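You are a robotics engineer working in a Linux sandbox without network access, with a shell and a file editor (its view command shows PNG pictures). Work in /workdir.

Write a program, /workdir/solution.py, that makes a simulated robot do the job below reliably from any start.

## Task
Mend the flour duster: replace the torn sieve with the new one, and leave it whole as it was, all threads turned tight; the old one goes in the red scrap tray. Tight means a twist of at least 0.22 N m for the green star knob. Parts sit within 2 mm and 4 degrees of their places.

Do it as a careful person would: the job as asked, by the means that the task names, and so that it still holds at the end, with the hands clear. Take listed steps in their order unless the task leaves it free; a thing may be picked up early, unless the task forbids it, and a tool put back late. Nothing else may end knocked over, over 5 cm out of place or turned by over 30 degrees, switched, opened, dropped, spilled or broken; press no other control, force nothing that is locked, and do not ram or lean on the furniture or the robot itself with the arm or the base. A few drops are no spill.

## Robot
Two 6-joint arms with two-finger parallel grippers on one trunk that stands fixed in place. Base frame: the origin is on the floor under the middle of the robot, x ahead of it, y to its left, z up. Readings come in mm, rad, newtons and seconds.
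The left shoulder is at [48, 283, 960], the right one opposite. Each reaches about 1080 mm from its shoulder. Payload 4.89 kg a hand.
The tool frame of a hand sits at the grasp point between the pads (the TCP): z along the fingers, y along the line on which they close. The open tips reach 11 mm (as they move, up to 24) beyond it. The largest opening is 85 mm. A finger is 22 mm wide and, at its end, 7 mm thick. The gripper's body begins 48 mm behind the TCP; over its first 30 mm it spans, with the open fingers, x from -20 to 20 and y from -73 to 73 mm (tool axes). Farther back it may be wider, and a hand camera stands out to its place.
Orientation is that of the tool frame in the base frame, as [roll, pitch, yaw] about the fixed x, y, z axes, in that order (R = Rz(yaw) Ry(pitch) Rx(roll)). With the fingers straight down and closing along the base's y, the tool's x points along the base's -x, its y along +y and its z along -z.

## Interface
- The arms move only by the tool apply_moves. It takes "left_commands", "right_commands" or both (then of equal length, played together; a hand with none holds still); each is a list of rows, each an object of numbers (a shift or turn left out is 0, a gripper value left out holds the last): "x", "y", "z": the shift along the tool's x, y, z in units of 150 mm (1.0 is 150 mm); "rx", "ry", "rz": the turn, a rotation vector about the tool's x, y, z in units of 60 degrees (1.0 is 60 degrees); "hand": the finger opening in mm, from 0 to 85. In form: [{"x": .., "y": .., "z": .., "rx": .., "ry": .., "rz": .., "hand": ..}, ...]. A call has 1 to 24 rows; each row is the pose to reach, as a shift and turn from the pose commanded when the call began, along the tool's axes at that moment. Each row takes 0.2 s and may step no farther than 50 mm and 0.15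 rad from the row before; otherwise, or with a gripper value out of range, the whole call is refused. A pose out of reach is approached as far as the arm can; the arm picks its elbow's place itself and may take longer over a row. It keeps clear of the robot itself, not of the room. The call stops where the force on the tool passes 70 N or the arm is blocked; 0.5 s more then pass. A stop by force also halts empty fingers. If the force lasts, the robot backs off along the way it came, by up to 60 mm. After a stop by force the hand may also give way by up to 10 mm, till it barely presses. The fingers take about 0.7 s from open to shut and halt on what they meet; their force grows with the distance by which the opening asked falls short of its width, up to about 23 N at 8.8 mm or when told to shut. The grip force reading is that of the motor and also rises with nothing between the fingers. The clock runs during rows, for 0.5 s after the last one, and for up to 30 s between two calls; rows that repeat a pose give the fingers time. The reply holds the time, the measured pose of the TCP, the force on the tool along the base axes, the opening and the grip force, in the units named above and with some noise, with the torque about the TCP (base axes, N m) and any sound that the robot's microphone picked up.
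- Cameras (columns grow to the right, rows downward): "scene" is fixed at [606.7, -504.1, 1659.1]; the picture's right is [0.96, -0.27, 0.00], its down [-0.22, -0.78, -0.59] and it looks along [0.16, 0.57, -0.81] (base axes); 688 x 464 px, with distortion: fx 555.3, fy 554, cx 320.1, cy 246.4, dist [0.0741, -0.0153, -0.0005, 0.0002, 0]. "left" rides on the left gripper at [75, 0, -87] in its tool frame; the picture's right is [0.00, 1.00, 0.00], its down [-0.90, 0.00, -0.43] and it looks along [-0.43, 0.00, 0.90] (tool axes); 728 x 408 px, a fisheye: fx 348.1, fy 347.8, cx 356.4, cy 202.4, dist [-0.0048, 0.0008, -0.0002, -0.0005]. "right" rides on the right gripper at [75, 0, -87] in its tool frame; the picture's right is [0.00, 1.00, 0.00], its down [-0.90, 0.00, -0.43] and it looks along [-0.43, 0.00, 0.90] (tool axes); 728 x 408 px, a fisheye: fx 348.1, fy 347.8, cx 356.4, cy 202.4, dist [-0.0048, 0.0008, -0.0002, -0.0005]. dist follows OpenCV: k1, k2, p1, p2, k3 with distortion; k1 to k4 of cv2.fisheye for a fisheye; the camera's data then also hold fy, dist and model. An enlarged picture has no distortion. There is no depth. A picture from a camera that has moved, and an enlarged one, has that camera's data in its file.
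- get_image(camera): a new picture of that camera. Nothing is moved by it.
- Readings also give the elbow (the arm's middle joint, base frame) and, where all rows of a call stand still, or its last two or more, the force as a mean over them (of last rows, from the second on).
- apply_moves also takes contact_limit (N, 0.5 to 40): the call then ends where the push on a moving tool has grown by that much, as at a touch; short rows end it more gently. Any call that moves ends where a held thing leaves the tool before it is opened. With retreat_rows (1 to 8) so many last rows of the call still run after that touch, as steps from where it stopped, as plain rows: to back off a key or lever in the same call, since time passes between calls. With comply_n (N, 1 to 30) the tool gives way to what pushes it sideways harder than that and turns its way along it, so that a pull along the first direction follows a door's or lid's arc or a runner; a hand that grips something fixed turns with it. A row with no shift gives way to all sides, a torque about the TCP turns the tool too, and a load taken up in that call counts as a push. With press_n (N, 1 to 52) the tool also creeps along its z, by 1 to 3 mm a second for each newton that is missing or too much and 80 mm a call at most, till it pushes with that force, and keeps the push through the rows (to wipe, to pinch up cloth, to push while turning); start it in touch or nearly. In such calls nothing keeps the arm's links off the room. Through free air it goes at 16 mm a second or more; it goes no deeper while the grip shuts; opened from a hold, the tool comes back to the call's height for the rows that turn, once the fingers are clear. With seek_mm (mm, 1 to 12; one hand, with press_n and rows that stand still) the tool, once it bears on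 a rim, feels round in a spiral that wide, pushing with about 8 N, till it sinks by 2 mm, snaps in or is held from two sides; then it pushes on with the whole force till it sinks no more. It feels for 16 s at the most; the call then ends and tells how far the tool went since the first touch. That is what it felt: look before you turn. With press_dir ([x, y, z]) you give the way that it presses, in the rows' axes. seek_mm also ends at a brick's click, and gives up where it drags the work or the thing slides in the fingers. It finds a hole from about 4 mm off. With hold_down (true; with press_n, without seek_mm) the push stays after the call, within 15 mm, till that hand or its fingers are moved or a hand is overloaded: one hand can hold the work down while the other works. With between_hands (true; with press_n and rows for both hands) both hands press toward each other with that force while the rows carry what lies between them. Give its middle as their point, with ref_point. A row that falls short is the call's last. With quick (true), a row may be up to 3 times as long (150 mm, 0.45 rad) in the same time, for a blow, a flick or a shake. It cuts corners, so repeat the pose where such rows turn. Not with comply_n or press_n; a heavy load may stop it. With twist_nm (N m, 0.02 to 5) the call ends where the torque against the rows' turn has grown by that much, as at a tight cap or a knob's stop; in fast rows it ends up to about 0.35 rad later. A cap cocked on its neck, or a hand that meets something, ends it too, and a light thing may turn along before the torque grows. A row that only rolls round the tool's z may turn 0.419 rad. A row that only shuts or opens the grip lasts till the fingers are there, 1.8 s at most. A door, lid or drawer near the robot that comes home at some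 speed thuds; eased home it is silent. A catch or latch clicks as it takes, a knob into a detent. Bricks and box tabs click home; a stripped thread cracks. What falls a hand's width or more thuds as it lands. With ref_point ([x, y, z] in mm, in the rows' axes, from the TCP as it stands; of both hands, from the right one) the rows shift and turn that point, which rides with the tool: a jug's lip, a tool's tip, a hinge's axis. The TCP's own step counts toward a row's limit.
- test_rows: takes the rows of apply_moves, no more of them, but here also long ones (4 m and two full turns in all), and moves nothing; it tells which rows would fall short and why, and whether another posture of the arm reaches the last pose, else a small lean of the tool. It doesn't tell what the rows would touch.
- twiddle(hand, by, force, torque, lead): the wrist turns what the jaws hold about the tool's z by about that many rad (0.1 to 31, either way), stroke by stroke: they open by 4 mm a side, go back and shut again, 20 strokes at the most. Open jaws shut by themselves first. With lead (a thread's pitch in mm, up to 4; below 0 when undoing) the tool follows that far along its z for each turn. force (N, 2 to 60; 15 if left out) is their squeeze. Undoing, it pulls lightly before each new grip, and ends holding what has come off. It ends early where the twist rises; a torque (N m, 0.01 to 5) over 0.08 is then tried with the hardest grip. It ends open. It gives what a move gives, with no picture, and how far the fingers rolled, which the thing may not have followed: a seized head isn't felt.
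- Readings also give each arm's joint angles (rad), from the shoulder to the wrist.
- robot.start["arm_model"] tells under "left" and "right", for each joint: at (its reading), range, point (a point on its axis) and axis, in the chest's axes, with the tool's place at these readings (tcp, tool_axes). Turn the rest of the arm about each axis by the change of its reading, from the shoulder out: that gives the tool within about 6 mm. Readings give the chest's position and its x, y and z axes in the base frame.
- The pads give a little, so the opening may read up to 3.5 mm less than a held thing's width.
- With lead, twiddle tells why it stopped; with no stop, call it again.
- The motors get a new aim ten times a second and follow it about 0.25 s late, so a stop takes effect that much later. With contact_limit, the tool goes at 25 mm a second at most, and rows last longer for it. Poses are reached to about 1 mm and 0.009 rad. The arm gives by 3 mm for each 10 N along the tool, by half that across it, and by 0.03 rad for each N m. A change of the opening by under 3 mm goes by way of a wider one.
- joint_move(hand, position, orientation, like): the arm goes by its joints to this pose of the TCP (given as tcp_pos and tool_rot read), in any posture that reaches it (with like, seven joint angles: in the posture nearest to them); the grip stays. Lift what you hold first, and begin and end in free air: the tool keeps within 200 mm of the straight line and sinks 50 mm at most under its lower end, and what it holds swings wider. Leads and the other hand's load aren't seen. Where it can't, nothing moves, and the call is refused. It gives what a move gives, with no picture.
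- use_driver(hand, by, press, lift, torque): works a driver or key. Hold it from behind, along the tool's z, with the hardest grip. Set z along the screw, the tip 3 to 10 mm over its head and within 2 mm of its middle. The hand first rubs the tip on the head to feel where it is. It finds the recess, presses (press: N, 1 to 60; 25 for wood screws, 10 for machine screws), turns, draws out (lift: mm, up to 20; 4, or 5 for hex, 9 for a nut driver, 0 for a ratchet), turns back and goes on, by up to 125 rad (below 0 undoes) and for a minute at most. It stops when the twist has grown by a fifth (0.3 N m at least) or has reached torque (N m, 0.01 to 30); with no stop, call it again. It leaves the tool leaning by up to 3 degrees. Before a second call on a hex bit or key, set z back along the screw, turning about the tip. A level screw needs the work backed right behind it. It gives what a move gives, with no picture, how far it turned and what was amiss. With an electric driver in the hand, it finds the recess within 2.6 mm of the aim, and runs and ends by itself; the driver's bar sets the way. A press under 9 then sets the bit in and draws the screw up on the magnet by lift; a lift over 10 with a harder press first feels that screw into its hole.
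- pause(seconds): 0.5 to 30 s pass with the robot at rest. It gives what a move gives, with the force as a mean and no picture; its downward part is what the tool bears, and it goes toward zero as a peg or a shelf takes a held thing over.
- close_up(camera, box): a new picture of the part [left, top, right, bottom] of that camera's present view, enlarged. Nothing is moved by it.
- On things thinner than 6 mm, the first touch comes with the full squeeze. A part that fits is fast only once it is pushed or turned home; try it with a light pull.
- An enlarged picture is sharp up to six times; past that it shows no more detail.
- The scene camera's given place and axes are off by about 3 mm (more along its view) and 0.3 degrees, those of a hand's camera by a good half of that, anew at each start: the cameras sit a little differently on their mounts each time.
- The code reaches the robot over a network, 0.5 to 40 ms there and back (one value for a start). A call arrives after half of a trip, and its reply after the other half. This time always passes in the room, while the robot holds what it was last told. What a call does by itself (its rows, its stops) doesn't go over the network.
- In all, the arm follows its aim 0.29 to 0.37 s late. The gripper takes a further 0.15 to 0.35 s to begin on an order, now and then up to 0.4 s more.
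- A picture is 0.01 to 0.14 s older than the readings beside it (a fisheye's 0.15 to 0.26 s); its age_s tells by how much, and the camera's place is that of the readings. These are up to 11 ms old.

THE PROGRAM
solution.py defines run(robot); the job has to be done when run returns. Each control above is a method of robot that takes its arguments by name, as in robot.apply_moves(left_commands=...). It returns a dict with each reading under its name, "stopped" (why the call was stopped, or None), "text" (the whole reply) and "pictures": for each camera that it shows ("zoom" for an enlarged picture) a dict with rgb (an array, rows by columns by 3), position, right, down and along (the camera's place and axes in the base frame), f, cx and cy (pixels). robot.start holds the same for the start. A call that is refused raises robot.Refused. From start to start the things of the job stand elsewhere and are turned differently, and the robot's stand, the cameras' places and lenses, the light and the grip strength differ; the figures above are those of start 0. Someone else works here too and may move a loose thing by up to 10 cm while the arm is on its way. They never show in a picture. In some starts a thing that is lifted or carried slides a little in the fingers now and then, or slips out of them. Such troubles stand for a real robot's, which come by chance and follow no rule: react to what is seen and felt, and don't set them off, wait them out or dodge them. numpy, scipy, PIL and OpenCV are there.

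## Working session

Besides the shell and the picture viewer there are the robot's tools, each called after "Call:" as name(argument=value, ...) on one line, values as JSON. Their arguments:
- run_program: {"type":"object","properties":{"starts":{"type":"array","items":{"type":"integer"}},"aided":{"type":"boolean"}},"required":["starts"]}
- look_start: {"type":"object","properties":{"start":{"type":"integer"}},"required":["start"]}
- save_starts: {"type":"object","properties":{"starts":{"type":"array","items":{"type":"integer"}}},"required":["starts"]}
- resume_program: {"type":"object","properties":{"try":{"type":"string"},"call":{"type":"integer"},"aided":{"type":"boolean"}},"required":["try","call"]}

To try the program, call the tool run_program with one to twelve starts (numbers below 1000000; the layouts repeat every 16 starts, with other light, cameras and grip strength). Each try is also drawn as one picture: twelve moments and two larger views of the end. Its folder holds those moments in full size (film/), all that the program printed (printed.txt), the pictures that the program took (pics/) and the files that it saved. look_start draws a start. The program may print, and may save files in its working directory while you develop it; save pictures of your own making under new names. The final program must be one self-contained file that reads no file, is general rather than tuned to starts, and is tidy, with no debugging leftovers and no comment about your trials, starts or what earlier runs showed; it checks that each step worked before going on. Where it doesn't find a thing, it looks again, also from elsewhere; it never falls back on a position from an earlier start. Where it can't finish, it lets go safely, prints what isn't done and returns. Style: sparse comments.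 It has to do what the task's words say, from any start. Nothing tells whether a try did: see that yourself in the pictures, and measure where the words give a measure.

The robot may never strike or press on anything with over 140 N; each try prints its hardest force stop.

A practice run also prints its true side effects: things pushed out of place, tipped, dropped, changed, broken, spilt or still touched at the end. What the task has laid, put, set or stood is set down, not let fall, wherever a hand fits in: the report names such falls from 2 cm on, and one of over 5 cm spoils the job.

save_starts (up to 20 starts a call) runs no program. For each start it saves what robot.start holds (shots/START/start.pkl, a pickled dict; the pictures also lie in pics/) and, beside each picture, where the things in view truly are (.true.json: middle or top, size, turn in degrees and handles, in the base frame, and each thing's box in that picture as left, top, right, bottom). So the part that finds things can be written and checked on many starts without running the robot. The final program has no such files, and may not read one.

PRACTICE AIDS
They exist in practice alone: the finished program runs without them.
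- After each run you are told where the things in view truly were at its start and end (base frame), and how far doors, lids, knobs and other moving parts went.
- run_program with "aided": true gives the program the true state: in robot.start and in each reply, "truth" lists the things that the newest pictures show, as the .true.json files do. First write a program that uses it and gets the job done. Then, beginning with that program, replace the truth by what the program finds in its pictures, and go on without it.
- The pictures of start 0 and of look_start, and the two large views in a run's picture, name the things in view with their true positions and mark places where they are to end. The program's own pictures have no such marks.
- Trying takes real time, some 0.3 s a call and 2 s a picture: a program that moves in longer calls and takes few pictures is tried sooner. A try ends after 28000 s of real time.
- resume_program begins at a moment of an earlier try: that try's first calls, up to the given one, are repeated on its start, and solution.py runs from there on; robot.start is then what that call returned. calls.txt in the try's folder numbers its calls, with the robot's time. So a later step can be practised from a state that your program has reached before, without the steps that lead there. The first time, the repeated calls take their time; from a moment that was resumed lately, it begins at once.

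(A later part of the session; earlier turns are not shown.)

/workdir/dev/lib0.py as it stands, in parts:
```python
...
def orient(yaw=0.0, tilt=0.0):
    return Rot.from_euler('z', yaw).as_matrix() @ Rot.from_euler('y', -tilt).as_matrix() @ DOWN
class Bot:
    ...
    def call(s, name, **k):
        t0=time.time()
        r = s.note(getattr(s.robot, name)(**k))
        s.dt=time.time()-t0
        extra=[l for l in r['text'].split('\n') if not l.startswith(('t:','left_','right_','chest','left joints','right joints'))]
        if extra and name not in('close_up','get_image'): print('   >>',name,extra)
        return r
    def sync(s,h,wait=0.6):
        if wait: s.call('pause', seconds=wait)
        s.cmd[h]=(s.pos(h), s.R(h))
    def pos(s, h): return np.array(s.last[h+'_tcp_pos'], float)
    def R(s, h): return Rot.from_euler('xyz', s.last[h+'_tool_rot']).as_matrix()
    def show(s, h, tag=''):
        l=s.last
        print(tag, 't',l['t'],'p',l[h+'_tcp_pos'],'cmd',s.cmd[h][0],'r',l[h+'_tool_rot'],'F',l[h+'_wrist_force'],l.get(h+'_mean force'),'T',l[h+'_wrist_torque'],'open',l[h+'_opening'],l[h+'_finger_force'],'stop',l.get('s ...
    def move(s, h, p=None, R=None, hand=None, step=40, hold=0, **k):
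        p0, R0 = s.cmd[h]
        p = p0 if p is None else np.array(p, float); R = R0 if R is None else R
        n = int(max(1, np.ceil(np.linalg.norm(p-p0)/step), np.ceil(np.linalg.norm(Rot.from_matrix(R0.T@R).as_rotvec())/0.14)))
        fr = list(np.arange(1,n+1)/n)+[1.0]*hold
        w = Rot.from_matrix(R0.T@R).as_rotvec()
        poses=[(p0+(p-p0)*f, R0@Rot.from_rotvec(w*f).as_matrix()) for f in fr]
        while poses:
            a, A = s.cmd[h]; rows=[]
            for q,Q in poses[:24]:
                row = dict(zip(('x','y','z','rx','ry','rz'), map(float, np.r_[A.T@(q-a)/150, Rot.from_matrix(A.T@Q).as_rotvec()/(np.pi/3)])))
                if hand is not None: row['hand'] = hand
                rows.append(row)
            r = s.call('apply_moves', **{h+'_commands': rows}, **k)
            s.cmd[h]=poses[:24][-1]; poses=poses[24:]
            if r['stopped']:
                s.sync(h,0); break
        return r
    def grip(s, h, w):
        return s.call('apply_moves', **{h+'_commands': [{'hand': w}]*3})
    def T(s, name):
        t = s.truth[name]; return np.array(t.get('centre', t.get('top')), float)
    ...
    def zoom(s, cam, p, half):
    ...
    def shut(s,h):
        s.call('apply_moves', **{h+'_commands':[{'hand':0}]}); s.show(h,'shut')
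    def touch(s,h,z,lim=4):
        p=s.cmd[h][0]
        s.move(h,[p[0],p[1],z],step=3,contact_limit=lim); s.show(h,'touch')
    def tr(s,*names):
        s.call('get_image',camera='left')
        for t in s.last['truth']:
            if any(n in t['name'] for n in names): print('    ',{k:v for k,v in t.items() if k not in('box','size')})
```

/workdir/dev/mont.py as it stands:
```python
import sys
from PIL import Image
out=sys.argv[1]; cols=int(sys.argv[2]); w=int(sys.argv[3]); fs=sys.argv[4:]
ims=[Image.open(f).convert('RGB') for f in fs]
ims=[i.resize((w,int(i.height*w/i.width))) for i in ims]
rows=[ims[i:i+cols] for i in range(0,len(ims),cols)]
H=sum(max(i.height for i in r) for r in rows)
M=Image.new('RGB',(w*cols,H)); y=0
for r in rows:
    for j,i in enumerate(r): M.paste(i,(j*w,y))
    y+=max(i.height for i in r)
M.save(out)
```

```bash
cd /workdir; d=$(ls -d runs/* | tail -1); echo $d; cat $d/printed.txt | grep -v '>>' | cut -c1-190 | head -32; ls $d/pics | grep zoom.png; tail -1 $d/calls.txt
```

```text
runs/008_start0
settle t 212.1 p [782.4, 127.0, 900.8] cmd [780. 129. 900.] r [3.138, -0.007, -3.142] F [0.1, -0.8, 0.2] [-0.23, 0.1, 0.02] T [-0.03, -0.05, 0.0] open 22.2 0.1 stop None dt 1.6
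touch t 214.9 p [780.7, 128.4, 874.5] cmd [780.7 128.4 874.5] r [3.138, -0.007, -3.142] F [0.4, 0.2, -0.1] [-0.23, 0.1, 0.02] T [0.03, 0.01, 0.02] open 22.2 0.0 stop stopped in row 11 (left 
 t 216.0 p [780.5, 128.3, 874.7] cmd [780.5 128.3 874.7] r [3.138, -0.007, -3.142] F [-0.5, -0.3, 0.0] [0.2, -0.04, -0.03] T [0.04, 0.0, 0.03] open 22.2 0.1 stop None dt 0.8
settle t 217.5 p [780.6, 129.3, 890.7] cmd [780. 129. 890.] r [3.138, -0.007, -3.142] F [-0.1, 0.2, 0.4] [-0.14, 0.14, 0.11] T [0.0, -0.01, -0.01] open 40.3 0.1 stop None dt 0.8
settle t 219.0 p [779.1, 129.7, 866.2] cmd [780. 129. 868.] r [3.138, -0.007, -3.142] F [0.2, -0.6, -0.1] [0.27, -0.08, -0.09] T [-0.01, -0.01, -0.02] open 40.3 0.0 stop None dt 1.0
shut t 220.5 p [779.1, 129.8, 866.4] cmd [780. 129. 868.] r [3.138, -0.007, -3.142] F [0.3, -0.2, 0.3] [-0.03, 0.06, 0.09] T [-0.04, -0.02, -0.05] open 21.4 22.8 stop None dt 1.8
lift t 223.7 p [779.8, 128.4, 959.3] cmd [780. 129. 960.] r [3.138, -0.007, -3.142] F [0.0, -0.4, -0.3] [-0.15, 0.08, 0.0] T [-0.01, 0.02, 0.02] open 21.4 22.8 stop None dt 3.6
     {'name': 'flour duster', 'centre': [776.0, 132.0, 821.0], 'yaw': -129.0, 'tilt': 0, 'foot_top_z': [750.0, 892.0]}
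     {'name': 'new sieve', 'centre': [701.0, -68.0, 759.0], 'yaw': -72.0, 'tilt': 0, 'foot_top_z': [750.0, 768.0]}
     {'name': 'brush rotor', 'centre': [774.0, 121.0, 930.0], 'yaw': -131.0, 'tilt': 0, 'foot_top_z': [914.0, 946.0]}
     {'name': 'torn sieve', 'centre': [780.0, 129.0, 827.0], 'yaw': -129.0, 'tilt': 0, 'foot_top_z': [818.0, 836.0]}
     {'name': 'flour duster leaflet', 'centre': [1111.0, 80.0, 873.0], 'yaw': -88.0, 'tilt': 0, 'foot_top_z': [740.0, 1005.0]}
settle t 228.0 p [759.7, 331.9, 809.8] cmd [760. 330. 810.] r [-3.14, -0.005, 3.141] F [0.0, -0.6, 0.1] [0.44, -0.07, -0.81] T [-0.02, -0.05, -0.01] open 21.4 23.0 stop None dt 1.8
touch t 230.1 p [760.5, 330.3, 794.9] cmd [760.5 330.3 794.9] r [3.141, -0.005, 3.141] F [0.3, 0.2, 1.3] [0.44, -0.07, -0.81] T [0.01, 0.0, 0.0] open 21.4 23.5 stop stopped in row 8 (left ha
 t 231.2 p [760.5, 330.5, 794.9] cmd [760.5 330.5 794.9] r [3.141, -0.005, 3.141] F [-0.3, -0.5, -0.2] [0.02, 0.01, 0.04] T [-0.04, -0.02, 0.0] open 21.4 23.1 stop None dt 2.1
settle t 234.6 p [760.4, 327.2, 860.6] cmd [760. 330. 860.] r [-3.14, -0.005, 3.141] F [0.3, -0.7, -0.3] [-0.5, 0.29, 0.37] T [0.02, 0.02, 0.04] open 44.9 0.1 stop None dt 1.0
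     {'name': 'brush rotor', 'centre': [755.0, 323.0, 765.0], 'yaw': -131.0, 'tilt': 0, 'foot_top_z': [750.0, 781.0]}
settle t 238.4 p [780.5, 129.2, 930.0] cmd [780. 129. 930.] r [3.141, -0.005, 3.141] F [0.1, -0.6, -0.2] [0.07, -0.4, -0.12] T [-0.01, -0.02, 0.01] open 44.9 0.2 stop None dt 1.8
settle t 240.2 p [779.8, 128.6, 869.1] cmd [780. 129. 870.] r [-3.14, -0.004, 3.141] F [0.2, -0.3, -0.2] [0.16, 0.15, -0.32] T [0.0, -0.02, 0.02] open 39.3 0.1 stop None dt 0.7
touch t 243.1 p [780.0, 128.8, 843.7] cmd [780.  128.8 843.7] r [-3.14, -0.004, 3.141] F [-0.3, -0.4, 1.4] [0.16, 0.15, -0.32] T [0.02, 0.03, 0.01] open 39.3 0.0 stop stopped in row 10 (left
 t 244.2 p [780.1, 128.7, 843.7] cmd [780.1 128.7 843.7] r [-3.14, -0.004, 3.141] F [0.7, -0.1, 0.5] [0.06, 0.15, 0.3] T [0.02, 0.03, -0.04] open 39.3 0.0 stop None dt 1.3
settle t 245.7 p [779.6, 128.6, 851.0] cmd [780. 129. 850.] r [-3.14, -0.004, 3.141] F [-0.1, 0.1, -0.4] [-0.35, 0.12, 0.07] T [0.02, 0.01, 0.0] open 39.3 0.0 stop None dt 0.9
shut t 247.2 p [779.6, 128.6, 851.0] cmd [780. 129. 850.] r [-3.14, -0.004, 3.141] F [-0.4, 0.0, 0.2] [-0.32, -0.28, -0.02] T [-0.01, -0.02, 0.03] open 21.6 22.7 stop None dt 1.4
lift t 250.7 p [779.6, 128.9, 961.0] cmd [780. 129. 960.] r [-3.14, -0.004, 3.141] F [0.3, -0.3, -1.0] [0.03, 0.1, 0.12] T [-0.01, -0.01, 0.0] open 21.6 23.1 stop None dt 2.9
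     {'name': 'flour duster', 'centre': [776.0, 132.0, 821.0], 'yaw': -129.0, 'tilt': 0, 'foot_top_z': [750.0, 892.0]}
     {'name': 'new sieve', 'centre': [701.0, -68.0, 759.0], 'yaw': -72.0, 'tilt': 0, 'foot_top_z': [750.0, 768.0]}
     {'name': 'torn sieve', 'centre': [780.0, 129.0, 937.0], 'yaw': -129.0, 'tilt': 0, 'foot_top_z': [928.0, 946.0]}
     {'name': 'flour duster leaflet', 'centre': [1111.0, 80.0, 873.0], 'yaw': -88.0, 'tilt': 0, 'foot_top_z': [740.0, 1005.0]}
settle t 255.0 p [852.6, 15.8, 798.9] cmd [870.   0. 800.] r [3.142, 0.002, -3.141] F [-0.8, 0.5, -0.5] [0.31, -0.33, -0.83] T [-0.01, 0.02, 0.03] open 21.6 22.4 stop None dt 1.4
touch t 257.2 p [853.7, 18.5, 783.1] cmd [853.7  18.5 783.1] r [3.142, 0.002, -3.141] F [-0.9, 0.8, 0.8] [0.31, -0.33, -0.83] T [0.02, 0.02, 0.02] open 21.6 22.6 stop stopped in row 8 (left 
 t 258.3 p [853.7, 18.5, 783.1] cmd [853.7  18.5 783.1] r [3.142, 0.002, -3.141] F [0.2, 0.7, 0.6] [-0.01, 0.07, 0.25] T [0.05, 0.02, -0.02] open 21.6 22.7 stop None dt 1.3
settle t 261.9 p [870.0, -1.1, 861.7] cmd [870.   0. 860.] r [3.142, 0.002, -3.141] F [-0.1, -0.1, -0.2] [-0.41, 0.05, 0.61] T [0.03, -0.01, 0.0] open 44.8 0.1 stop None dt 0.7
101_zoom.png
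111_zoom.png
116_zoom.png
118_zoom.png
126_zoom.png
132_zoom.png
139_zoom.png
144_zoom.png
146_zoom.png
154_zoom.png
160_zoom.png
163_zoom.png
140 269.6 s apply_moves
```

```bash
cd /workdir/runs/008_start0/pics; python3 ../../../dev/mont.py /tmp/a.png 3 520 111_zoom.png 116_zoom.png 126_zoom.png 132_zoom.png 139_zoom.png 144_zoom.png 154_zoom.png 160_zoom.png 163_zoom.png;  python3 ../../../dev/mont.py /tmp/b.png 2 688 118_zoom.png 146_zoom.png
```

```text
(no output)
```

View /tmp/a.png

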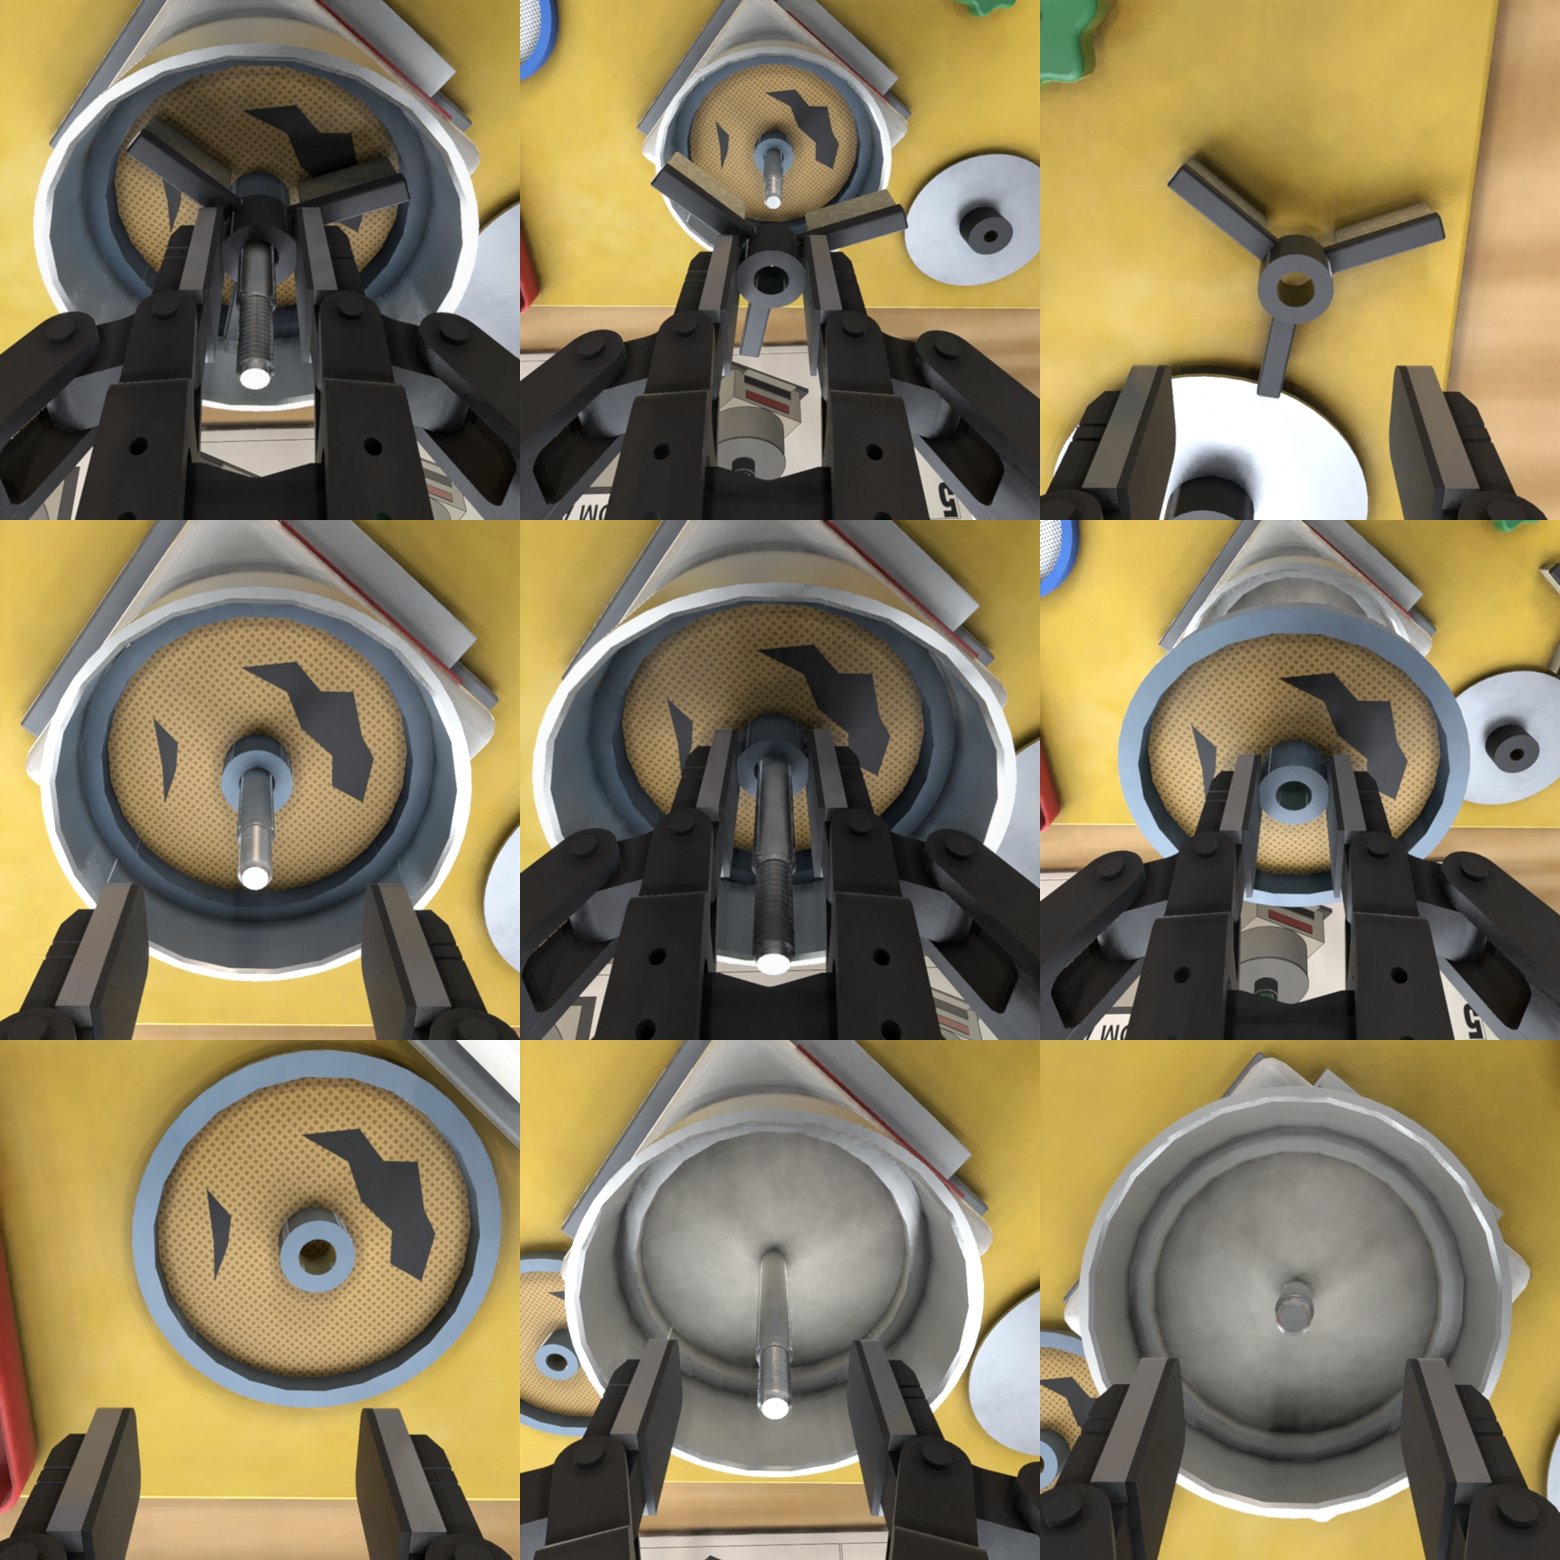

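View /tmp/b.png

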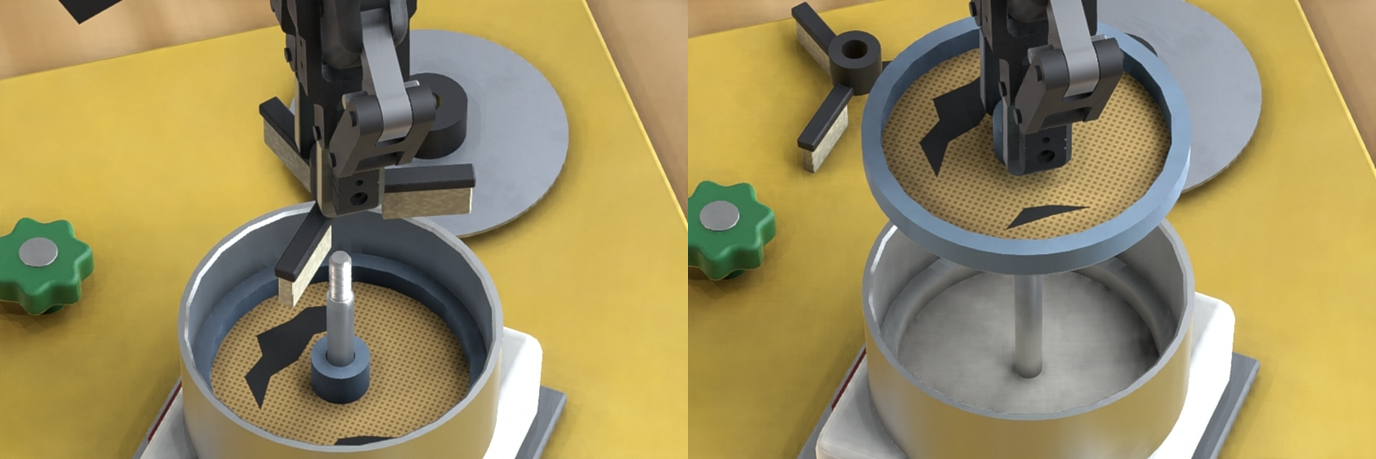

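```bash
cd /workdir; sed -i "s/            if r\['stopped'\]:\n                s.sync(h,0); break//" dev/lib0.py
python3 - <<'EOF'
s=open('/workdir/dev/lib0.py').read()
s=s.replace("""            if r['stopped']:
                s.sync(h,0); break""","""            if r['stopped']:
                s.sync(h,0); break
            if 'out of reach' in r['text']:
                s.sync(h,1.0); break""")
s=s.replace("'stop',l.get('stopped')","'stop',(l.get('stopped') or '')[:18]")
open('/workdir/dev/lib0.py','w').write(s)
EOF
cat > dev/e1.py <<'EOF'
def run(robot):
    b = Bot(robot); h='left'
    b.sync(h,2)
    P=np.array([780,129.])
    def watch(n=5):
        for i in range(n):
            b.call('pause',seconds=0.5); print('    err',b.pos(h)-b.cmd[h][0], Rot.from_matrix(b.cmd[h][1].T@b.R(h)).as_rotvec()*1000)
    b.move(h,[701,-68,940],orient(0)); watch(6)
    b.move(h,[701,-68,820],orient(0)); watch(6)
    b.zoom(h,[701,-68,760],70)
    b.move(h,[701,-68,781],step=8); watch(4)
    b.shut(h)
    b.move(h,[701,-68,940],step=20); b.move(h,[*P,940]); watch(6)
    b.zoom(h,[*P,920],70); b.tr('new')
    b.move(h,[*P,928],step=3); watch(2)
    b.touch(h,840); b.sync(h); b.show(h); b.tr('new')
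    b.grip(h,40); b.move(h,[*P,935],step=20)
    b.zoom(h,[*P,840],70); b.tr('new','flour')
EOF
cat dev/lib0.py dev/e1.py > solution.py
```

```text
(no output)
```

Call:
resume_program(try="runs/008_start0", call=140, aided=true)

```text
start 0: the program ran to its end; ended at 322 s after 46 calls; force stops 0; side effects: none; picture: runs/009_start0/film.png
truly, at the start (base frame, mm): flour duster middle [776.0, 133.0, 821.0], turned -129.0 degrees; new sieve middle [701.0, -68.0, 759.0], turned -72.0 degrees; duster cover middle [780.0, 129.0, 863.0], turned -129.0 degrees; green star knob middle [780.0, 129.0, 889.0], turned -129.0 degrees; red scrap tray top [873.0, -173.0, 753.0], turned -90.0 degrees
truly, at the end (base frame, mm): flour duster middle [776.0, 132.0, 821.0], turned -129.0 degrees; new sieve middle [780.0, 130.0, 827.0], turned -72.0 degrees; brush rotor middle [755.0, 323.0, 765.0], turned -131.0 degrees; duster cover middle [866.0, 299.0, 763.0], turned -129.0 degrees; green star knob middle [688.0, 260.0, 763.0], turned -7.0 degrees; torn sieve middle [854.0, 19.0, 759.0], turned -129.0 degrees; red scrap tray top [873.0, -173.0, 753.0], turned -90.0 degrees; yellow parts board middle [795.0, 48.0, 745.0], turned -90.0 degrees; flour duster leaflet middle [1111.0, 80.0, 873.0], turned -88.0 degrees; red scrap tray middle [873.0, -173.0, 762.0], turned -90.0 degrees
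    err [-1.1 -0.8 -1.2] [ 0.4  -3.   -3.59]
    err [-1.1 -0.8 -1.2] [ 0.4  -3.   -3.59]
    err [-1.1 -0.8 -1.2] [ 0.4  -3.   -3.59]
    err [-1.1 -0.8 -1.2] [ 0.4  -3.   -3.59]
    err [-1.1 -0.8 -1.2] [ 0.4  -3.   -3.59]
    err [-1.1 -0.8 -1.2] [ 0.4  -3.   -3.59]
    err [ 1.7 -2.9 -1.6] [ 0.4  -3.   -3.59]
    err [ 1.7 -2.9 -1.6] [ 0.4  -3.   -3.59]
    err [ 1.7 -2.9 -1.6] [ 0.4  -3.   -3.59]
    err [ 1.7 -2.9 -1.6] [ 0.4  -3.   -3.59]
    err [ 1.7 -2.9 -1.6] [ 0.4  -3.   -3.59]
    err [ 1.7 -2.9 -1.6] [ 0.4  -3.   -3.59]
    err [ 0.2  0.1 -0.9] [ 0.4  -3.   -3.59]
    err [ 0.2  0.1 -0.9] [ 0.4  -3.   -3.59]
    err [ 0.2  0.1 -0.9] [ 0.4  -3.   -3.59]
    err [ 0.2  0.1 -0.9] [ 0.4  -3.   -3.59]
shut t 296.0 p [701.2, -67.9, 780.1] cmd [701. -68. 781.] r [3.142, 0.003, -3.138] F [0.0, 0.0, -0.2] [0.0, 0.18, 0.11] T [-0.01, 0.01, -0.02] open 21.8 23.1 stop  dt 3.9
    err [-0.9  1.7 -0.2] [ 0.59 -3.   -3.59]
    err [-0.9  1.7 -0.2] [ 0.59 -3.   -3.59]
    err [-0.9  1.7 -0.2] [ 0.59 -3.   -3.59]
    err [-0.9  1.7 -0.2] [ 0.59 -3.   -3.59]
    err [-0.9  1.7 -0.2] [ 0.59 -3.   -3.59]
    err [-0.9  1.7 -0.2] [ 0.59 -3.   -3.59]
     {'name': 'new sieve', 'centre': [779.0, 131.0, 919.0], 'yaw': -72.0, 'tilt': 0, 'foot_top_z': [910.0, 928.0]}
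    err [ 0.1  0.1 -1.6] [ 0.59 -3.   -3.59]
    err [ 0.   0.1 -1.6] [ 0.59 -3.   -3.59]
   >> apply_moves ["stopped in row 6 (left hand): the force on the tool changed by as much as was asked; the commanded pose now lies on the row's line, as far along as the tool got"]
touch t 317.4 p [780.2, 129.0, 848.0] cmd [780.2 129.  848. ] r [-3.141, 0.005, -3.138] F [1.0, -0.8, -0.2] [0.08, 0.1, -0.56] T [-0.04, -0.02, -0.02] open 21.8 22.9 stop stopped in row 6 ( dt 2.4
 t 318.5 p [780.4, 129.9, 847.8] cmd [780.4 129.9 847.8] r [-3.141, 0.003, -3.138] F [-1.5, -0.5, -0.3] [-0.21, -0.1, 0.28] T [0.01, 0.0, 0.02] open 21.8 22.2 stop  dt 2.1
     {'name': 'new sieve', 'centre': [780.0, 130.0, 827.0], 'yaw': -72.0, 'tilt': 0, 'foot_top_z': [818.0, 836.0]}
     {'name': 'flour duster', 'centre': [776.0, 132.0, 821.0], 'yaw': -129.0, 'tilt': 0, 'foot_top_z': [750.0, 892.0]}
     {'name': 'new sieve', 'centre': [780.0, 130.0, 827.0], 'yaw': -72.0, 'tilt': 0, 'foot_top_z': [818.0, 836.0]}
     {'name': 'flour duster leaflet', 'centre': [1111.0, 80.0, 873.0], 'yaw': -88.0, 'tilt': 0, 'foot_top_z': [740.0, 1005.0]}
```

```bash
cd /workdir; d=$(ls -d runs/* | tail -1); echo $d; cat $d/printed.txt | cut -c1-190 | head -22; ls $d/pics | grep zoom.png; tail -1 $d/calls.txt
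```

```text
runs/009_start0
    err [-1.1 -0.8 -1.2] [ 0.4  -3.   -3.59]
    err [-1.1 -0.8 -1.2] [ 0.4  -3.   -3.59]
    err [-1.1 -0.8 -1.2] [ 0.4  -3.   -3.59]
    err [-1.1 -0.8 -1.2] [ 0.4  -3.   -3.59]
    err [-1.1 -0.8 -1.2] [ 0.4  -3.   -3.59]
    err [-1.1 -0.8 -1.2] [ 0.4  -3.   -3.59]
    err [ 1.7 -2.9 -1.6] [ 0.4  -3.   -3.59]
    err [ 1.7 -2.9 -1.6] [ 0.4  -3.   -3.59]
    err [ 1.7 -2.9 -1.6] [ 0.4  -3.   -3.59]
    err [ 1.7 -2.9 -1.6] [ 0.4  -3.   -3.59]
    err [ 1.7 -2.9 -1.6] [ 0.4  -3.   -3.59]
    err [ 1.7 -2.9 -1.6] [ 0.4  -3.   -3.59]
    err [ 0.2  0.1 -0.9] [ 0.4  -3.   -3.59]
    err [ 0.2  0.1 -0.9] [ 0.4  -3.   -3.59]
    err [ 0.2  0.1 -0.9] [ 0.4  -3.   -3.59]
    err [ 0.2  0.1 -0.9] [ 0.4  -3.   -3.59]
shut t 296.0 p [701.2, -67.9, 780.1] cmd [701. -68. 781.] r [3.142, 0.003, -3.138] F [0.0, 0.0, -0.2] [0.0, 0.18, 0.11] T [-0.01, 0.01, -0.02] open 21.8 23.1 stop  dt 3.9
    err [-0.9  1.7 -0.2] [ 0.59 -3.   -3.59]
    err [-0.9  1.7 -0.2] [ 0.59 -3.   -3.59]
    err [-0.9  1.7 -0.2] [ 0.59 -3.   -3.59]
    err [-0.9  1.7 -0.2] [ 0.59 -3.   -3.59]
    err [-0.9  1.7 -0.2] [ 0.59 -3.   -3.59]
183_zoom.png
201_zoom.png
214_zoom.png
186 322.1 s get_image
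```

```bash
cd /workdir; cat > dev/e1.py <<'EOF'
def run(robot):
    b = Bot(robot); h='left'
    b.sync(h,1)
    P=np.array([780,129.3])
    def pick(xy,z,w,yaw=0):
        b.move(h,[*xy,935],orient(yaw),hand=w); b.move(h,[*xy,z+25]); b.move(h,[*xy,z],step=5); b.shut(h)
        b.move(h,[*xy,955],step=20); b.move(h,[*P,955])
    pick([760.5,330.4],796,40); b.zoom(h,[*P,920],70)
    b.move(h,[*P,940],step=4); b.show(h); b.touch(h,858); b.sync(h); b.show(h); b.tr('rotor')
    b.grip(h,40); b.move(h,[*P,935],step=20); b.zoom(h,[*P,840],70); b.tr('rotor','flour duster')
    pick([866.3,298.7],783,55); b.zoom(h,[*P,920],80)
    b.move(h,[*P,932],step=4); b.show(h); b.touch(h,870); b.sync(h); b.show(h); b.tr('cover')
    b.grip(h,55); b.move(h,[*P,935],step=20); b.zoom(h,[*P,860],70); b.tr('cover','flour duster')
    pick([688.3,260],776,60,np.radians(-7+129-25.7*5)); b.zoom(h,[*P,940],50)
    b.move(h,[*P,925],step=4); b.show(h); b.touch(h,895); b.sync(h); b.show(h); b.tr('knob')
    b.zoom('scene',[*P,890],50)
EOF
cat dev/lib0.py dev/e1.py > solution.py
```

```text
(no output)
```

Call:
resume_program(try="runs/009_start0", call=186, aided=true)

```text
start 0: the program ran to its end; ended at 380 s after 49 calls; force stops 0; side effects: fd knob is still touched; picture: runs/010_start0/film.png
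truly, at the start (base frame, mm): flour duster middle [776.0, 133.0, 821.0], turned -129.0 degrees; new sieve middle [701.0, -68.0, 759.0], turned -72.0 degrees; duster cover middle [780.0, 129.0, 863.0], turned -129.0 degrees; green star knob middle [780.0, 129.0, 889.0], turned -129.0 degrees; red scrap tray top [873.0, -173.0, 753.0], turned -90.0 degrees
truly, at the end (base frame, mm): flour duster middle [776.0, 133.0, 821.0], turned -129.0 degrees; duster cover middle [780.0, 129.0, 863.0], turned -130.0 degrees; green star knob middle [780.0, 128.0, 905.0], turned -7.0 degrees; torn sieve middle [854.0, 19.0, 759.0], turned -129.0 degrees; red scrap tray top [873.0, -173.0, 753.0], turned -90.0 degrees; yellow parts board middle [795.0, 48.0, 745.0], turned -90.0 degrees; flour duster leaflet middle [1111.0, 80.0, 873.0], turned -88.0 degrees; red scrap tray middle [873.0, -173.0, 762.0], turned -90.0 degrees
our duster leaflet', 'centre': [1111.0, 80.0, 873.0], 'yaw': -88.0, 'tilt': 0, 'foot_top_z': [740.0, 1005.0]}
shut t 350.7 p [867.2, 299.8, 784.8] cmd [866.3 298.7 783. ] r [3.135, 0.007, 3.136] F [-0.8, 0.6, -0.4] [-0.05, -0.27, 0.18] T [-0.07, 0.0, 0.02] open 33.5 22.4 stop  dt 3.0
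 t 357.0 p [780.5, 129.9, 931.7] cmd [780.  129.3 932. ] r [3.134, 0.007, 3.137] F [0.3, 0.0, -2.3] [-0.05, -0.27, 0.18] T [0.02, -0.03, 0.0] open 33.5 23.3 stop  dt 5.2
   >> apply_moves ["stopped in row 13 (left hand): the force on the tool changed by as much as was asked; the commanded pose now lies on the row's line, as far along as the tool got"]
touch t 360.2 p [780.8, 131.0, 901.0] cmd [780.8 131.  901. ] r [3.135, 0.007, 3.135] F [0.1, -0.5, -0.9] [-0.05, -0.27, 0.18] T [0.01, 0.03, 0.02] open 33.5 23.2 stop stopped in row 13  dt 10.5
 t 361.3 p [780.8, 131.0, 901.3] cmd [780.8 131.  901.3] r [3.135, 0.007, 3.135] F [0.0, 0.5, -1.9] [0.01, -0.01, -1.88] T [0.0, -0.01, 0.0] open 33.5 22.9 stop  dt 3.0
     {'name': 'duster cover', 'centre': [780.0, 131.0, 879.0], 'yaw': -129.0, 'tilt': 0, 'foot_top_z': [866.0, 892.0]}
     {'name': 'flour duster', 'centre': [776.0, 133.0, 821.0], 'yaw': -129.0, 'tilt': 0, 'foot_top_z': [750.0, 892.0]}
     {'name': 'duster cover', 'centre': [780.0, 129.0, 863.0], 'yaw': -130.0, 'tilt': 0, 'foot_top_z': [850.0, 876.0]}
     {'name': 'flour duster leaflet', 'centre': [1111.0, 80.0, 873.0], 'yaw': -88.0, 'tilt': 0, 'foot_top_z': [740.0, 1005.0]}
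shut t 370.6 p [688.0, 259.3, 777.0] cmd [688.3 260.  776. ] r [-3.14, -0.005, 3.033] F [0.3, 0.7, 0.5] [0.05, 0.02, 0.06] T [0.05, 0.04, -0.02] open 41.2 22.5 stop  dt 4.3
 t 377.0 p [780.7, 128.9, 926.1] cmd [780.  129.3 925. ] r [-3.14, -0.005, 3.034] F [-0.7, -0.3, -0.7] [0.05, 0.02, 0.06] T [0.01, -0.02, 0.01] open 41.2 23.1 stop  dt 4.9
   >> apply_moves ["stopped in row 5 (left hand): the force on the tool changed by as much as was asked; the commanded pose now lies on the row's line, as far along as the tool got"]
touch t 378.5 p [780.4, 127.9, 918.7] cmd [780.4 127.9 918.7] r [-3.14, -0.005, 3.034] F [-0.7, -0.4, 0.5] [0.05, 0.02, 0.06] T [-0.01, 0.03, 0.02] open 41.2 23.1 stop stopped in row 5 ( dt 3.1
 t 379.6 p [779.6, 128.2, 918.7] cmd [779.6 128.2 918.7] r [-3.14, -0.005, 3.034] F [-0.4, -0.4, 0.3] [0.12, 0.05, -0.09] T [0.04, -0.01, 0.0] open 41.2 23.4 stop  dt 2.3
     {'name': 'green star knob', 'centre': [780.0, 128.0, 905.0], 'yaw': -7.0, 'tilt': 1, 'foot_top_z': [892.0, 919.0]}
```

```bash
cd /workdir; d=$(ls -d runs/* | tail -1); echo $d; cat $d/printed.txt | cut -c1-190 | head -8; ls $d/pics | grep zoom.png; tail -1 $d/calls.txt
```

```text
runs/010_start0
shut t 330.1 p [759.3, 332.2, 795.5] cmd [760.5 330.4 796. ] r [-3.14, -0.004, -3.138] F [-0.1, 0.3, 0.7] [-0.04, 0.15, 0.13] T [0.0, -0.01, -0.01] open 21.5 23.0 stop  dt 2.9
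 t 335.9 p [779.2, 131.8, 939.8] cmd [780.  129.3 940. ] r [-3.14, -0.004, -3.138] F [0.2, 0.1, -0.3] [-0.04, 0.15, 0.13] T [0.0, 0.04, 0.01] open 21.5 22.8 stop  dt 2.3
   >> apply_moves ["stopped in row 16 (left hand): the force on the tool changed by as much as was asked; the commanded pose now lies on the row's line, as far along as the tool got"]
touch t 339.6 p [778.5, 130.0, 899.9] cmd [778.5 130.  899.9] r [-3.138, -0.004, -3.138] F [-0.1, -0.9, -0.2] [-0.04, 0.15, 0.13] T [-0.02, 0.06, 0.03] open 21.5 23.0 stop stopped in row 16 
 t 340.8 p [778.4, 130.2, 900.3] cmd [778.4 130.2 900.3] r [-3.136, -0.005, -3.138] F [-1.7, -1.9, -0.3] [-1.06, -2.72, -0.89] T [-0.1, 0.04, 0.01] open 21.5 22.6 stop  dt 1.9
     {'name': 'brush rotor', 'centre': [774.0, 123.0, 870.0], 'yaw': -131.0, 'tilt': 0, 'foot_top_z': [855.0, 886.0]}
     {'name': 'flour duster', 'centre': [776.0, 133.0, 821.0], 'yaw': -129.0, 'tilt': 0, 'foot_top_z': [750.0, 892.0]}
     {'name': 'brush rotor', 'centre': [774.0, 122.0, 837.0], 'yaw': -127.0, 'tilt': 0, 'foot_top_z': [821.0, 852.0]}
226_zoom.png
234_zoom.png
244_zoom.png
252_zoom.png
262_zoom.png
268_zoom.png
235 379.7 s close_up
```

```bash
cd /workdir; cat > dev/e1.py <<'EOF'
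def run(robot):
    b = Bot(robot); h='left'
    b.move(h,[780,129,1050],orient(0)); 
    T=np.array([780,129,1000.])
    def e(tag): print(tag,'t',b.last['t'],'pos-T',b.pos(h)-T,'cmd-T',b.cmd[h][0]-T, Rot.from_matrix(orient(0).T@b.R(h)).as_rotvec()*1000)
    b.move(h,[700,0,1050]); b.move(h,T); e('fast')
    for i in range(4): b.move(h,T,hold=4); e('hold')
    b.move(h,[700,250,1050]); b.move(h,T); e('fast')
    for i in range(6): b.move(h,b.cmd[h][0]+(T-b.pos(h))); e('corr')
    b.move(h,[700,0,1050]); b.move(h,T); e('fast')
    for i in range(8): 
        T=T+[0,0,-3]; b.move(h,T); e('down3')
    for i in range(8): 
        T=T+[0,0.5,0]; b.move(h,T); e('y.5')
    for i in range(8): 
        T=T+[0,-0.5,0]; b.move(h,T); e('y-.5')
    for i in range(8): 
        T=T+[0.5,0,0]; b.move(h,T); e('x.5')
    for i in range(8): 
        T=T+[-0.5,0,0]; b.move(h,T); e('x-.5')
    for i in range(4): 
        T=T+[0,0,-15]; b.move(h,T,step=3,contact_limit=4); e('down15')
EOF
cat dev/lib0.py dev/e1.py > solution.py
```

```text
(no output)
```

Call:
run_program(starts=[0])

```text
start 0: the program ran to its end; ended at 71 s after 61 calls; force stops 0; side effects: none; picture: runs/011_start0/film.png
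truly, at the start (base frame, mm): flour duster middle [776.0, 133.0, 821.0], turned -129.0 degrees; new sieve middle [701.0, -68.0, 759.0], turned -72.0 degrees; duster cover middle [780.0, 129.0, 863.0], turned -129.0 degrees; green star knob middle [780.0, 129.0, 889.0], turned -129.0 degrees; red scrap tray top [873.0, -173.0, 753.0], turned -90.0 degrees
truly, at the end (base frame, mm): flour duster middle [776.0, 133.0, 821.0], turned -129.0 degrees; new sieve middle [701.0, -68.0, 759.0], turned -72.0 degrees; duster cover middle [780.0, 129.0, 863.0], turned -129.0 degrees; green star knob middle [780.0, 129.0, 889.0], turned -129.0 degrees; red scrap tray top [873.0, -173.0, 753.0], turned -90.0 degrees; yellow parts board middle [795.0, 48.0, 745.0], turned -90.0 degrees; flour duster leaflet middle [1111.0, 80.0, 873.0], turned -88.0 degrees; red scrap tray middle [873.0, -173.0, 762.0], turned -90.0 degrees
 -0.59]
y.5 t 35.8 pos-T [ 0.2 -3.   0.1] cmd-T [0. 0. 0.] [-0.41  0.   -0.59]
y.5 t 36.7 pos-T [ 0.5 -1.2  0.1] cmd-T [0. 0. 0.] [-0.41  0.   -0.59]
y.5 t 37.6 pos-T [ 0.5 -1.7  0. ] cmd-T [0. 0. 0.] [-0.41  0.   -0.59]
y.5 t 38.5 pos-T [ 0.  -0.8  0.1] cmd-T [0. 0. 0.] [-0.41  0.   -0.59]
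y.5 t 39.5 pos-T [ 0.  -1.4 -1.1] cmd-T [0. 0. 0.] [-0.41  0.   -0.59]
y.5 t 40.4 pos-T [ 0.3 -0.7 -0.9] cmd-T [0. 0. 0.] [-0.41  0.   -0.59]
y.5 t 41.3 pos-T [ 0.3 -1.3 -0.8] cmd-T [0. 0. 0.] [-0.41  0.   -0.59]
y-.5 t 42.2 pos-T [ 0.3 -0.8 -0.9] cmd-T [0. 0. 0.] [-0.41  0.   -0.59]
y-.5 t 43.1 pos-T [-0.9 -1.3  0.1] cmd-T [0. 0. 0.] [-0.41  0.   -0.59]
y-.5 t 44.0 pos-T [-1.  -0.9  0.1] cmd-T [0. 0. 0.] [-0.41  0.   -0.59]
y-.5 t 44.9 pos-T [ 0.  -0.5 -0.1] cmd-T [0. 0. 0.] [-0.41  0.   -0.59]
y-.5 t 45.8 pos-T [0. 0. 0.] cmd-T [0. 0. 0.] [-0.41  0.   -0.59]
y-.5 t 46.7 pos-T [-0.4 -0.5  0.1] cmd-T [0. 0. 0.] [-0.41  0.   -0.59]
y-.5 t 47.6 pos-T [ 0.3 -1.1  0.3] cmd-T [0. 0. 0.] [-0.41  0.   -0.59]
y-.5 t 48.5 pos-T [-0.5 -0.3  0.2] cmd-T [0. 0. 0.] [-0.41  0.   -0.59]
x.5 t 49.4 pos-T [-1.  -0.3  0.2] cmd-T [0. 0. 0.] [-0.41  0.   -0.59]
x.5 t 50.3 pos-T [-0.5 -0.6  0.1] cmd-T [0. 0. 0.] [-0.41  0.   -0.59]
x.5 t 51.2 pos-T [-0.1 -0.9  0.1] cmd-T [0. 0. 0.] [-0.41  0.   -0.59]
x.5 t 52.1 pos-T [-0.6 -0.9  0.2] cmd-T [0. 0. 0.] [-0.41  0.   -0.59]
x.5 t 53.1 pos-T [-0.2 -1.1 -0.1] cmd-T [0. 0. 0.] [-0.41  0.   -0.59]
x.5 t 54.0 pos-T [-0.7 -1.1  0. ] cmd-T [0. 0. 0.] [-0.41  0.   -0.59]
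x.5 t 54.9 pos-T [-1.2 -1.1  0. ] cmd-T [0. 0. 0.] [-0.41  0.   -0.59]
x.5 t 55.8 pos-T [ 0.2 -0.6 -0.1] cmd-T [0. 0. 0.] [-0.41  0.   -0.59]
x-.5 t 56.7 pos-T [ 0.8 -0.6  0. ] cmd-T [0. 0. 0.] [-0.41  0.   -0.59]
x-.5 t 57.6 pos-T [ 0.3 -0.2  0.4] cmd-T [0. 0. 0.] [-0.41  0.   -0.59]
x-.5 t 59.4 pos-T [0.9 0.1 0.3] cmd-T [0. 0. 0.] [-0.41  0.   -0.59]
x-.5 t 60.3 pos-T [0.4 0.3 0.2] cmd-T [0. 0. 0.] [-0.41  0.   -0.59]
x-.5 t 61.2 pos-T [0.1 0.3 0.3] cmd-T [0. 0. 0.] [-0.41  0.   -0.59]
x-.5 t 62.1 pos-T [0.6 0.4 0.3] cmd-T [0. 0. 0.] [-0.41  0.   -0.59]
x-.5 t 63.0 pos-T [-0.4 -0.2  0.1] cmd-T [0. 0. 0.] [-0.41  0.   -0.59]
x-.5 t 64.0 pos-T [-1.  0. -1.] cmd-T [0. 0. 0.] [-0.41  0.   -0.59]
down15 t 65.7 pos-T [ 0.4  0.8 -1.3] cmd-T [0. 0. 0.] [-0.41  0.   -0.59]
down15 t 67.4 pos-T [-0.4  0.   0.8] cmd-T [0. 0. 0.] [-0.41  0.   -0.59]
down15 t 69.1 pos-T [-0.2  0.6  0.3] cmd-T [0. 0. 0.] [-0.41  0.   -0.59]
down15 t 70.8 pos-T [ 0.  -0.4  0.8] cmd-T [0. 0. 0.] [-0.41  0.   -0.59]
```

```bash
cd /workdir; d=$(ls -d runs/* | tail -1); echo $d; cat $d/printed.txt | cut -c1-190 | head -32
```

```text
runs/011_start0
fast t 5.3 pos-T [2.  0.9 0.5] cmd-T [0. 0. 0.] [ 1.59  2.   -0.59]
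hold t 7.0 pos-T [1.9 0.8 0.4] cmd-T [0. 0. 0.] [-0.41  0.   -0.59]
hold t 8.8 pos-T [1.9 0.8 0.3] cmd-T [0. 0. 0.] [-0.41  0.   -0.59]
hold t 10.5 pos-T [1.9 0.8 0.3] cmd-T [0. 0. 0.] [-0.41  0.   -0.59]
hold t 12.2 pos-T [1.9 0.8 0.3] cmd-T [0. 0. 0.] [-0.41  0.   -0.59]
fast t 17.0 pos-T [-1.4  1.6  1. ] cmd-T [0. 0. 0.] [-0.41  0.   -0.59]
corr t 17.9 pos-T [-0.3 -0.3 -0.4] cmd-T [ 1.4 -1.6 -1. ] [-0.41  0.   -0.59]
corr t 18.8 pos-T [ 0.6 -0.4  0.5] cmd-T [ 1.7 -1.3 -0.6] [-0.41  0.   -0.59]
corr t 19.8 pos-T [ 0.5 -0.4  0.5] cmd-T [ 1.1 -0.9 -1.1] [-0.41  0.   -0.59]
corr t 20.7 pos-T [-0.3 -0.2 -0.5] cmd-T [ 0.6 -0.5 -1.6] [-0.41  0.   -0.59]
corr t 21.6 pos-T [-0.4 -0.2 -0.5] cmd-T [ 0.9 -0.3 -1.1] [-0.41  0.   -0.59]
corr t 22.6 pos-T [0.3 0.3 0.4] cmd-T [ 1.3 -0.1 -0.6] [-0.41  0.   -0.59]
fast t 26.8 pos-T [0.6 0.2 2.8] cmd-T [0. 0. 0.] [-0.41  0.   -0.59]
down3 t 27.7 pos-T [ 0.3 -1.6  2.6] cmd-T [0. 0. 0.] [-0.41  0.   -0.59]
down3 t 28.6 pos-T [ 0.1 -1.8  1.7] cmd-T [0. 0. 0.] [-0.41  0.   -0.59]
down3 t 29.5 pos-T [ 0.2 -1.6  0.5] cmd-T [0. 0. 0.] [-0.41  0.   -0.59]
down3 t 30.4 pos-T [-1.  -1.4  1.4] cmd-T [0. 0. 0.] [-0.41  0.   -0.59]
down3 t 31.3 pos-T [ 0.  -2.6  1.3] cmd-T [0. 0. 0.] [-0.41  0.   -0.59]
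down3 t 32.2 pos-T [-0.1 -2.8  0.3] cmd-T [0. 0. 0.] [-0.41  0.   -0.59]
down3 t 33.1 pos-T [-0.2 -2.7  0.1] cmd-T [0. 0. 0.] [-0.41  0.   -0.59]
down3 t 34.0 pos-T [ 0.  -2.6  0.1] cmd-T [0. 0. 0.] [-0.41  0.   -0.59]
y.5 t 34.9 pos-T [ 0.2 -2.4  0.1] cmd-T [0. 0. 0.] [-0.41  0.   -0.59]
y.5 t 35.8 pos-T [ 0.2 -3.   0.1] cmd-T [0. 0. 0.] [-0.41  0.   -0.59]
y.5 t 36.7 pos-T [ 0.5 -1.2  0.1] cmd-T [0. 0. 0.] [-0.41  0.   -0.59]
y.5 t 37.6 pos-T [ 0.5 -1.7  0. ] cmd-T [0. 0. 0.] [-0.41  0.   -0.59]
y.5 t 38.5 pos-T [ 0.  -0.8  0.1] cmd-T [0. 0. 0.] [-0.41  0.   -0.59]
y.5 t 39.5 pos-T [ 0.  -1.4 -1.1] cmd-T [0. 0. 0.] [-0.41  0.   -0.59]
y.5 t 40.4 pos-T [ 0.3 -0.7 -0.9] cmd-T [0. 0. 0.] [-0.41  0.   -0.59]
y.5 t 41.3 pos-T [ 0.3 -1.3 -0.8] cmd-T [0. 0. 0.] [-0.41  0.   -0.59]
y-.5 t 42.2 pos-T [ 0.3 -0.8 -0.9] cmd-T [0. 0. 0.] [-0.41  0.   -0.59]
y-.5 t 43.1 pos-T [-0.9 -1.3  0.1] cmd-T [0. 0. 0.] [-0.41  0.   -0.59]
y-.5 t 44.0 pos-T [-1.  -0.9  0.1] cmd-T [0. 0. 0.] [-0.41  0.   -0.59]
```

```bash
cd /workdir; cat > dev/e1.py <<'EOF'
def run(robot):
    b = Bot(robot); h='left'
    b.sync(h,0.5)
    P=np.array([780,129.3])
    r=b.call('apply_moves', left_commands=[{}]*3, press_n=6, seek_mm=3); b.show(h,'seek'); b.tr('knob','flour duster')
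    b.sync(h,0.5); b.show(h)
    b.zoom('scene',[*P,890],50)
    print(b.last['left_joint angles'])
    for i in range(3):
        b.call('apply_moves', left_commands=[{'rz':0.3*(j+1)/1.0472} for j in range(3)], press_n=4); b.show(h,'turn'); b.tr('knob','flour duster')
    b.sync(h,0.5)
    p=b.cmd[h][0].copy()
    b.move(h,p+[0,0,3],hold=3); b.show(h,'pull'); b.tr('knob')
    b.move(h,p,hold=1); b.show(h,'back'); b.tr('knob')
EOF
cat dev/lib0.py dev/e1.py > solution.py
```

```text
(no output)
```

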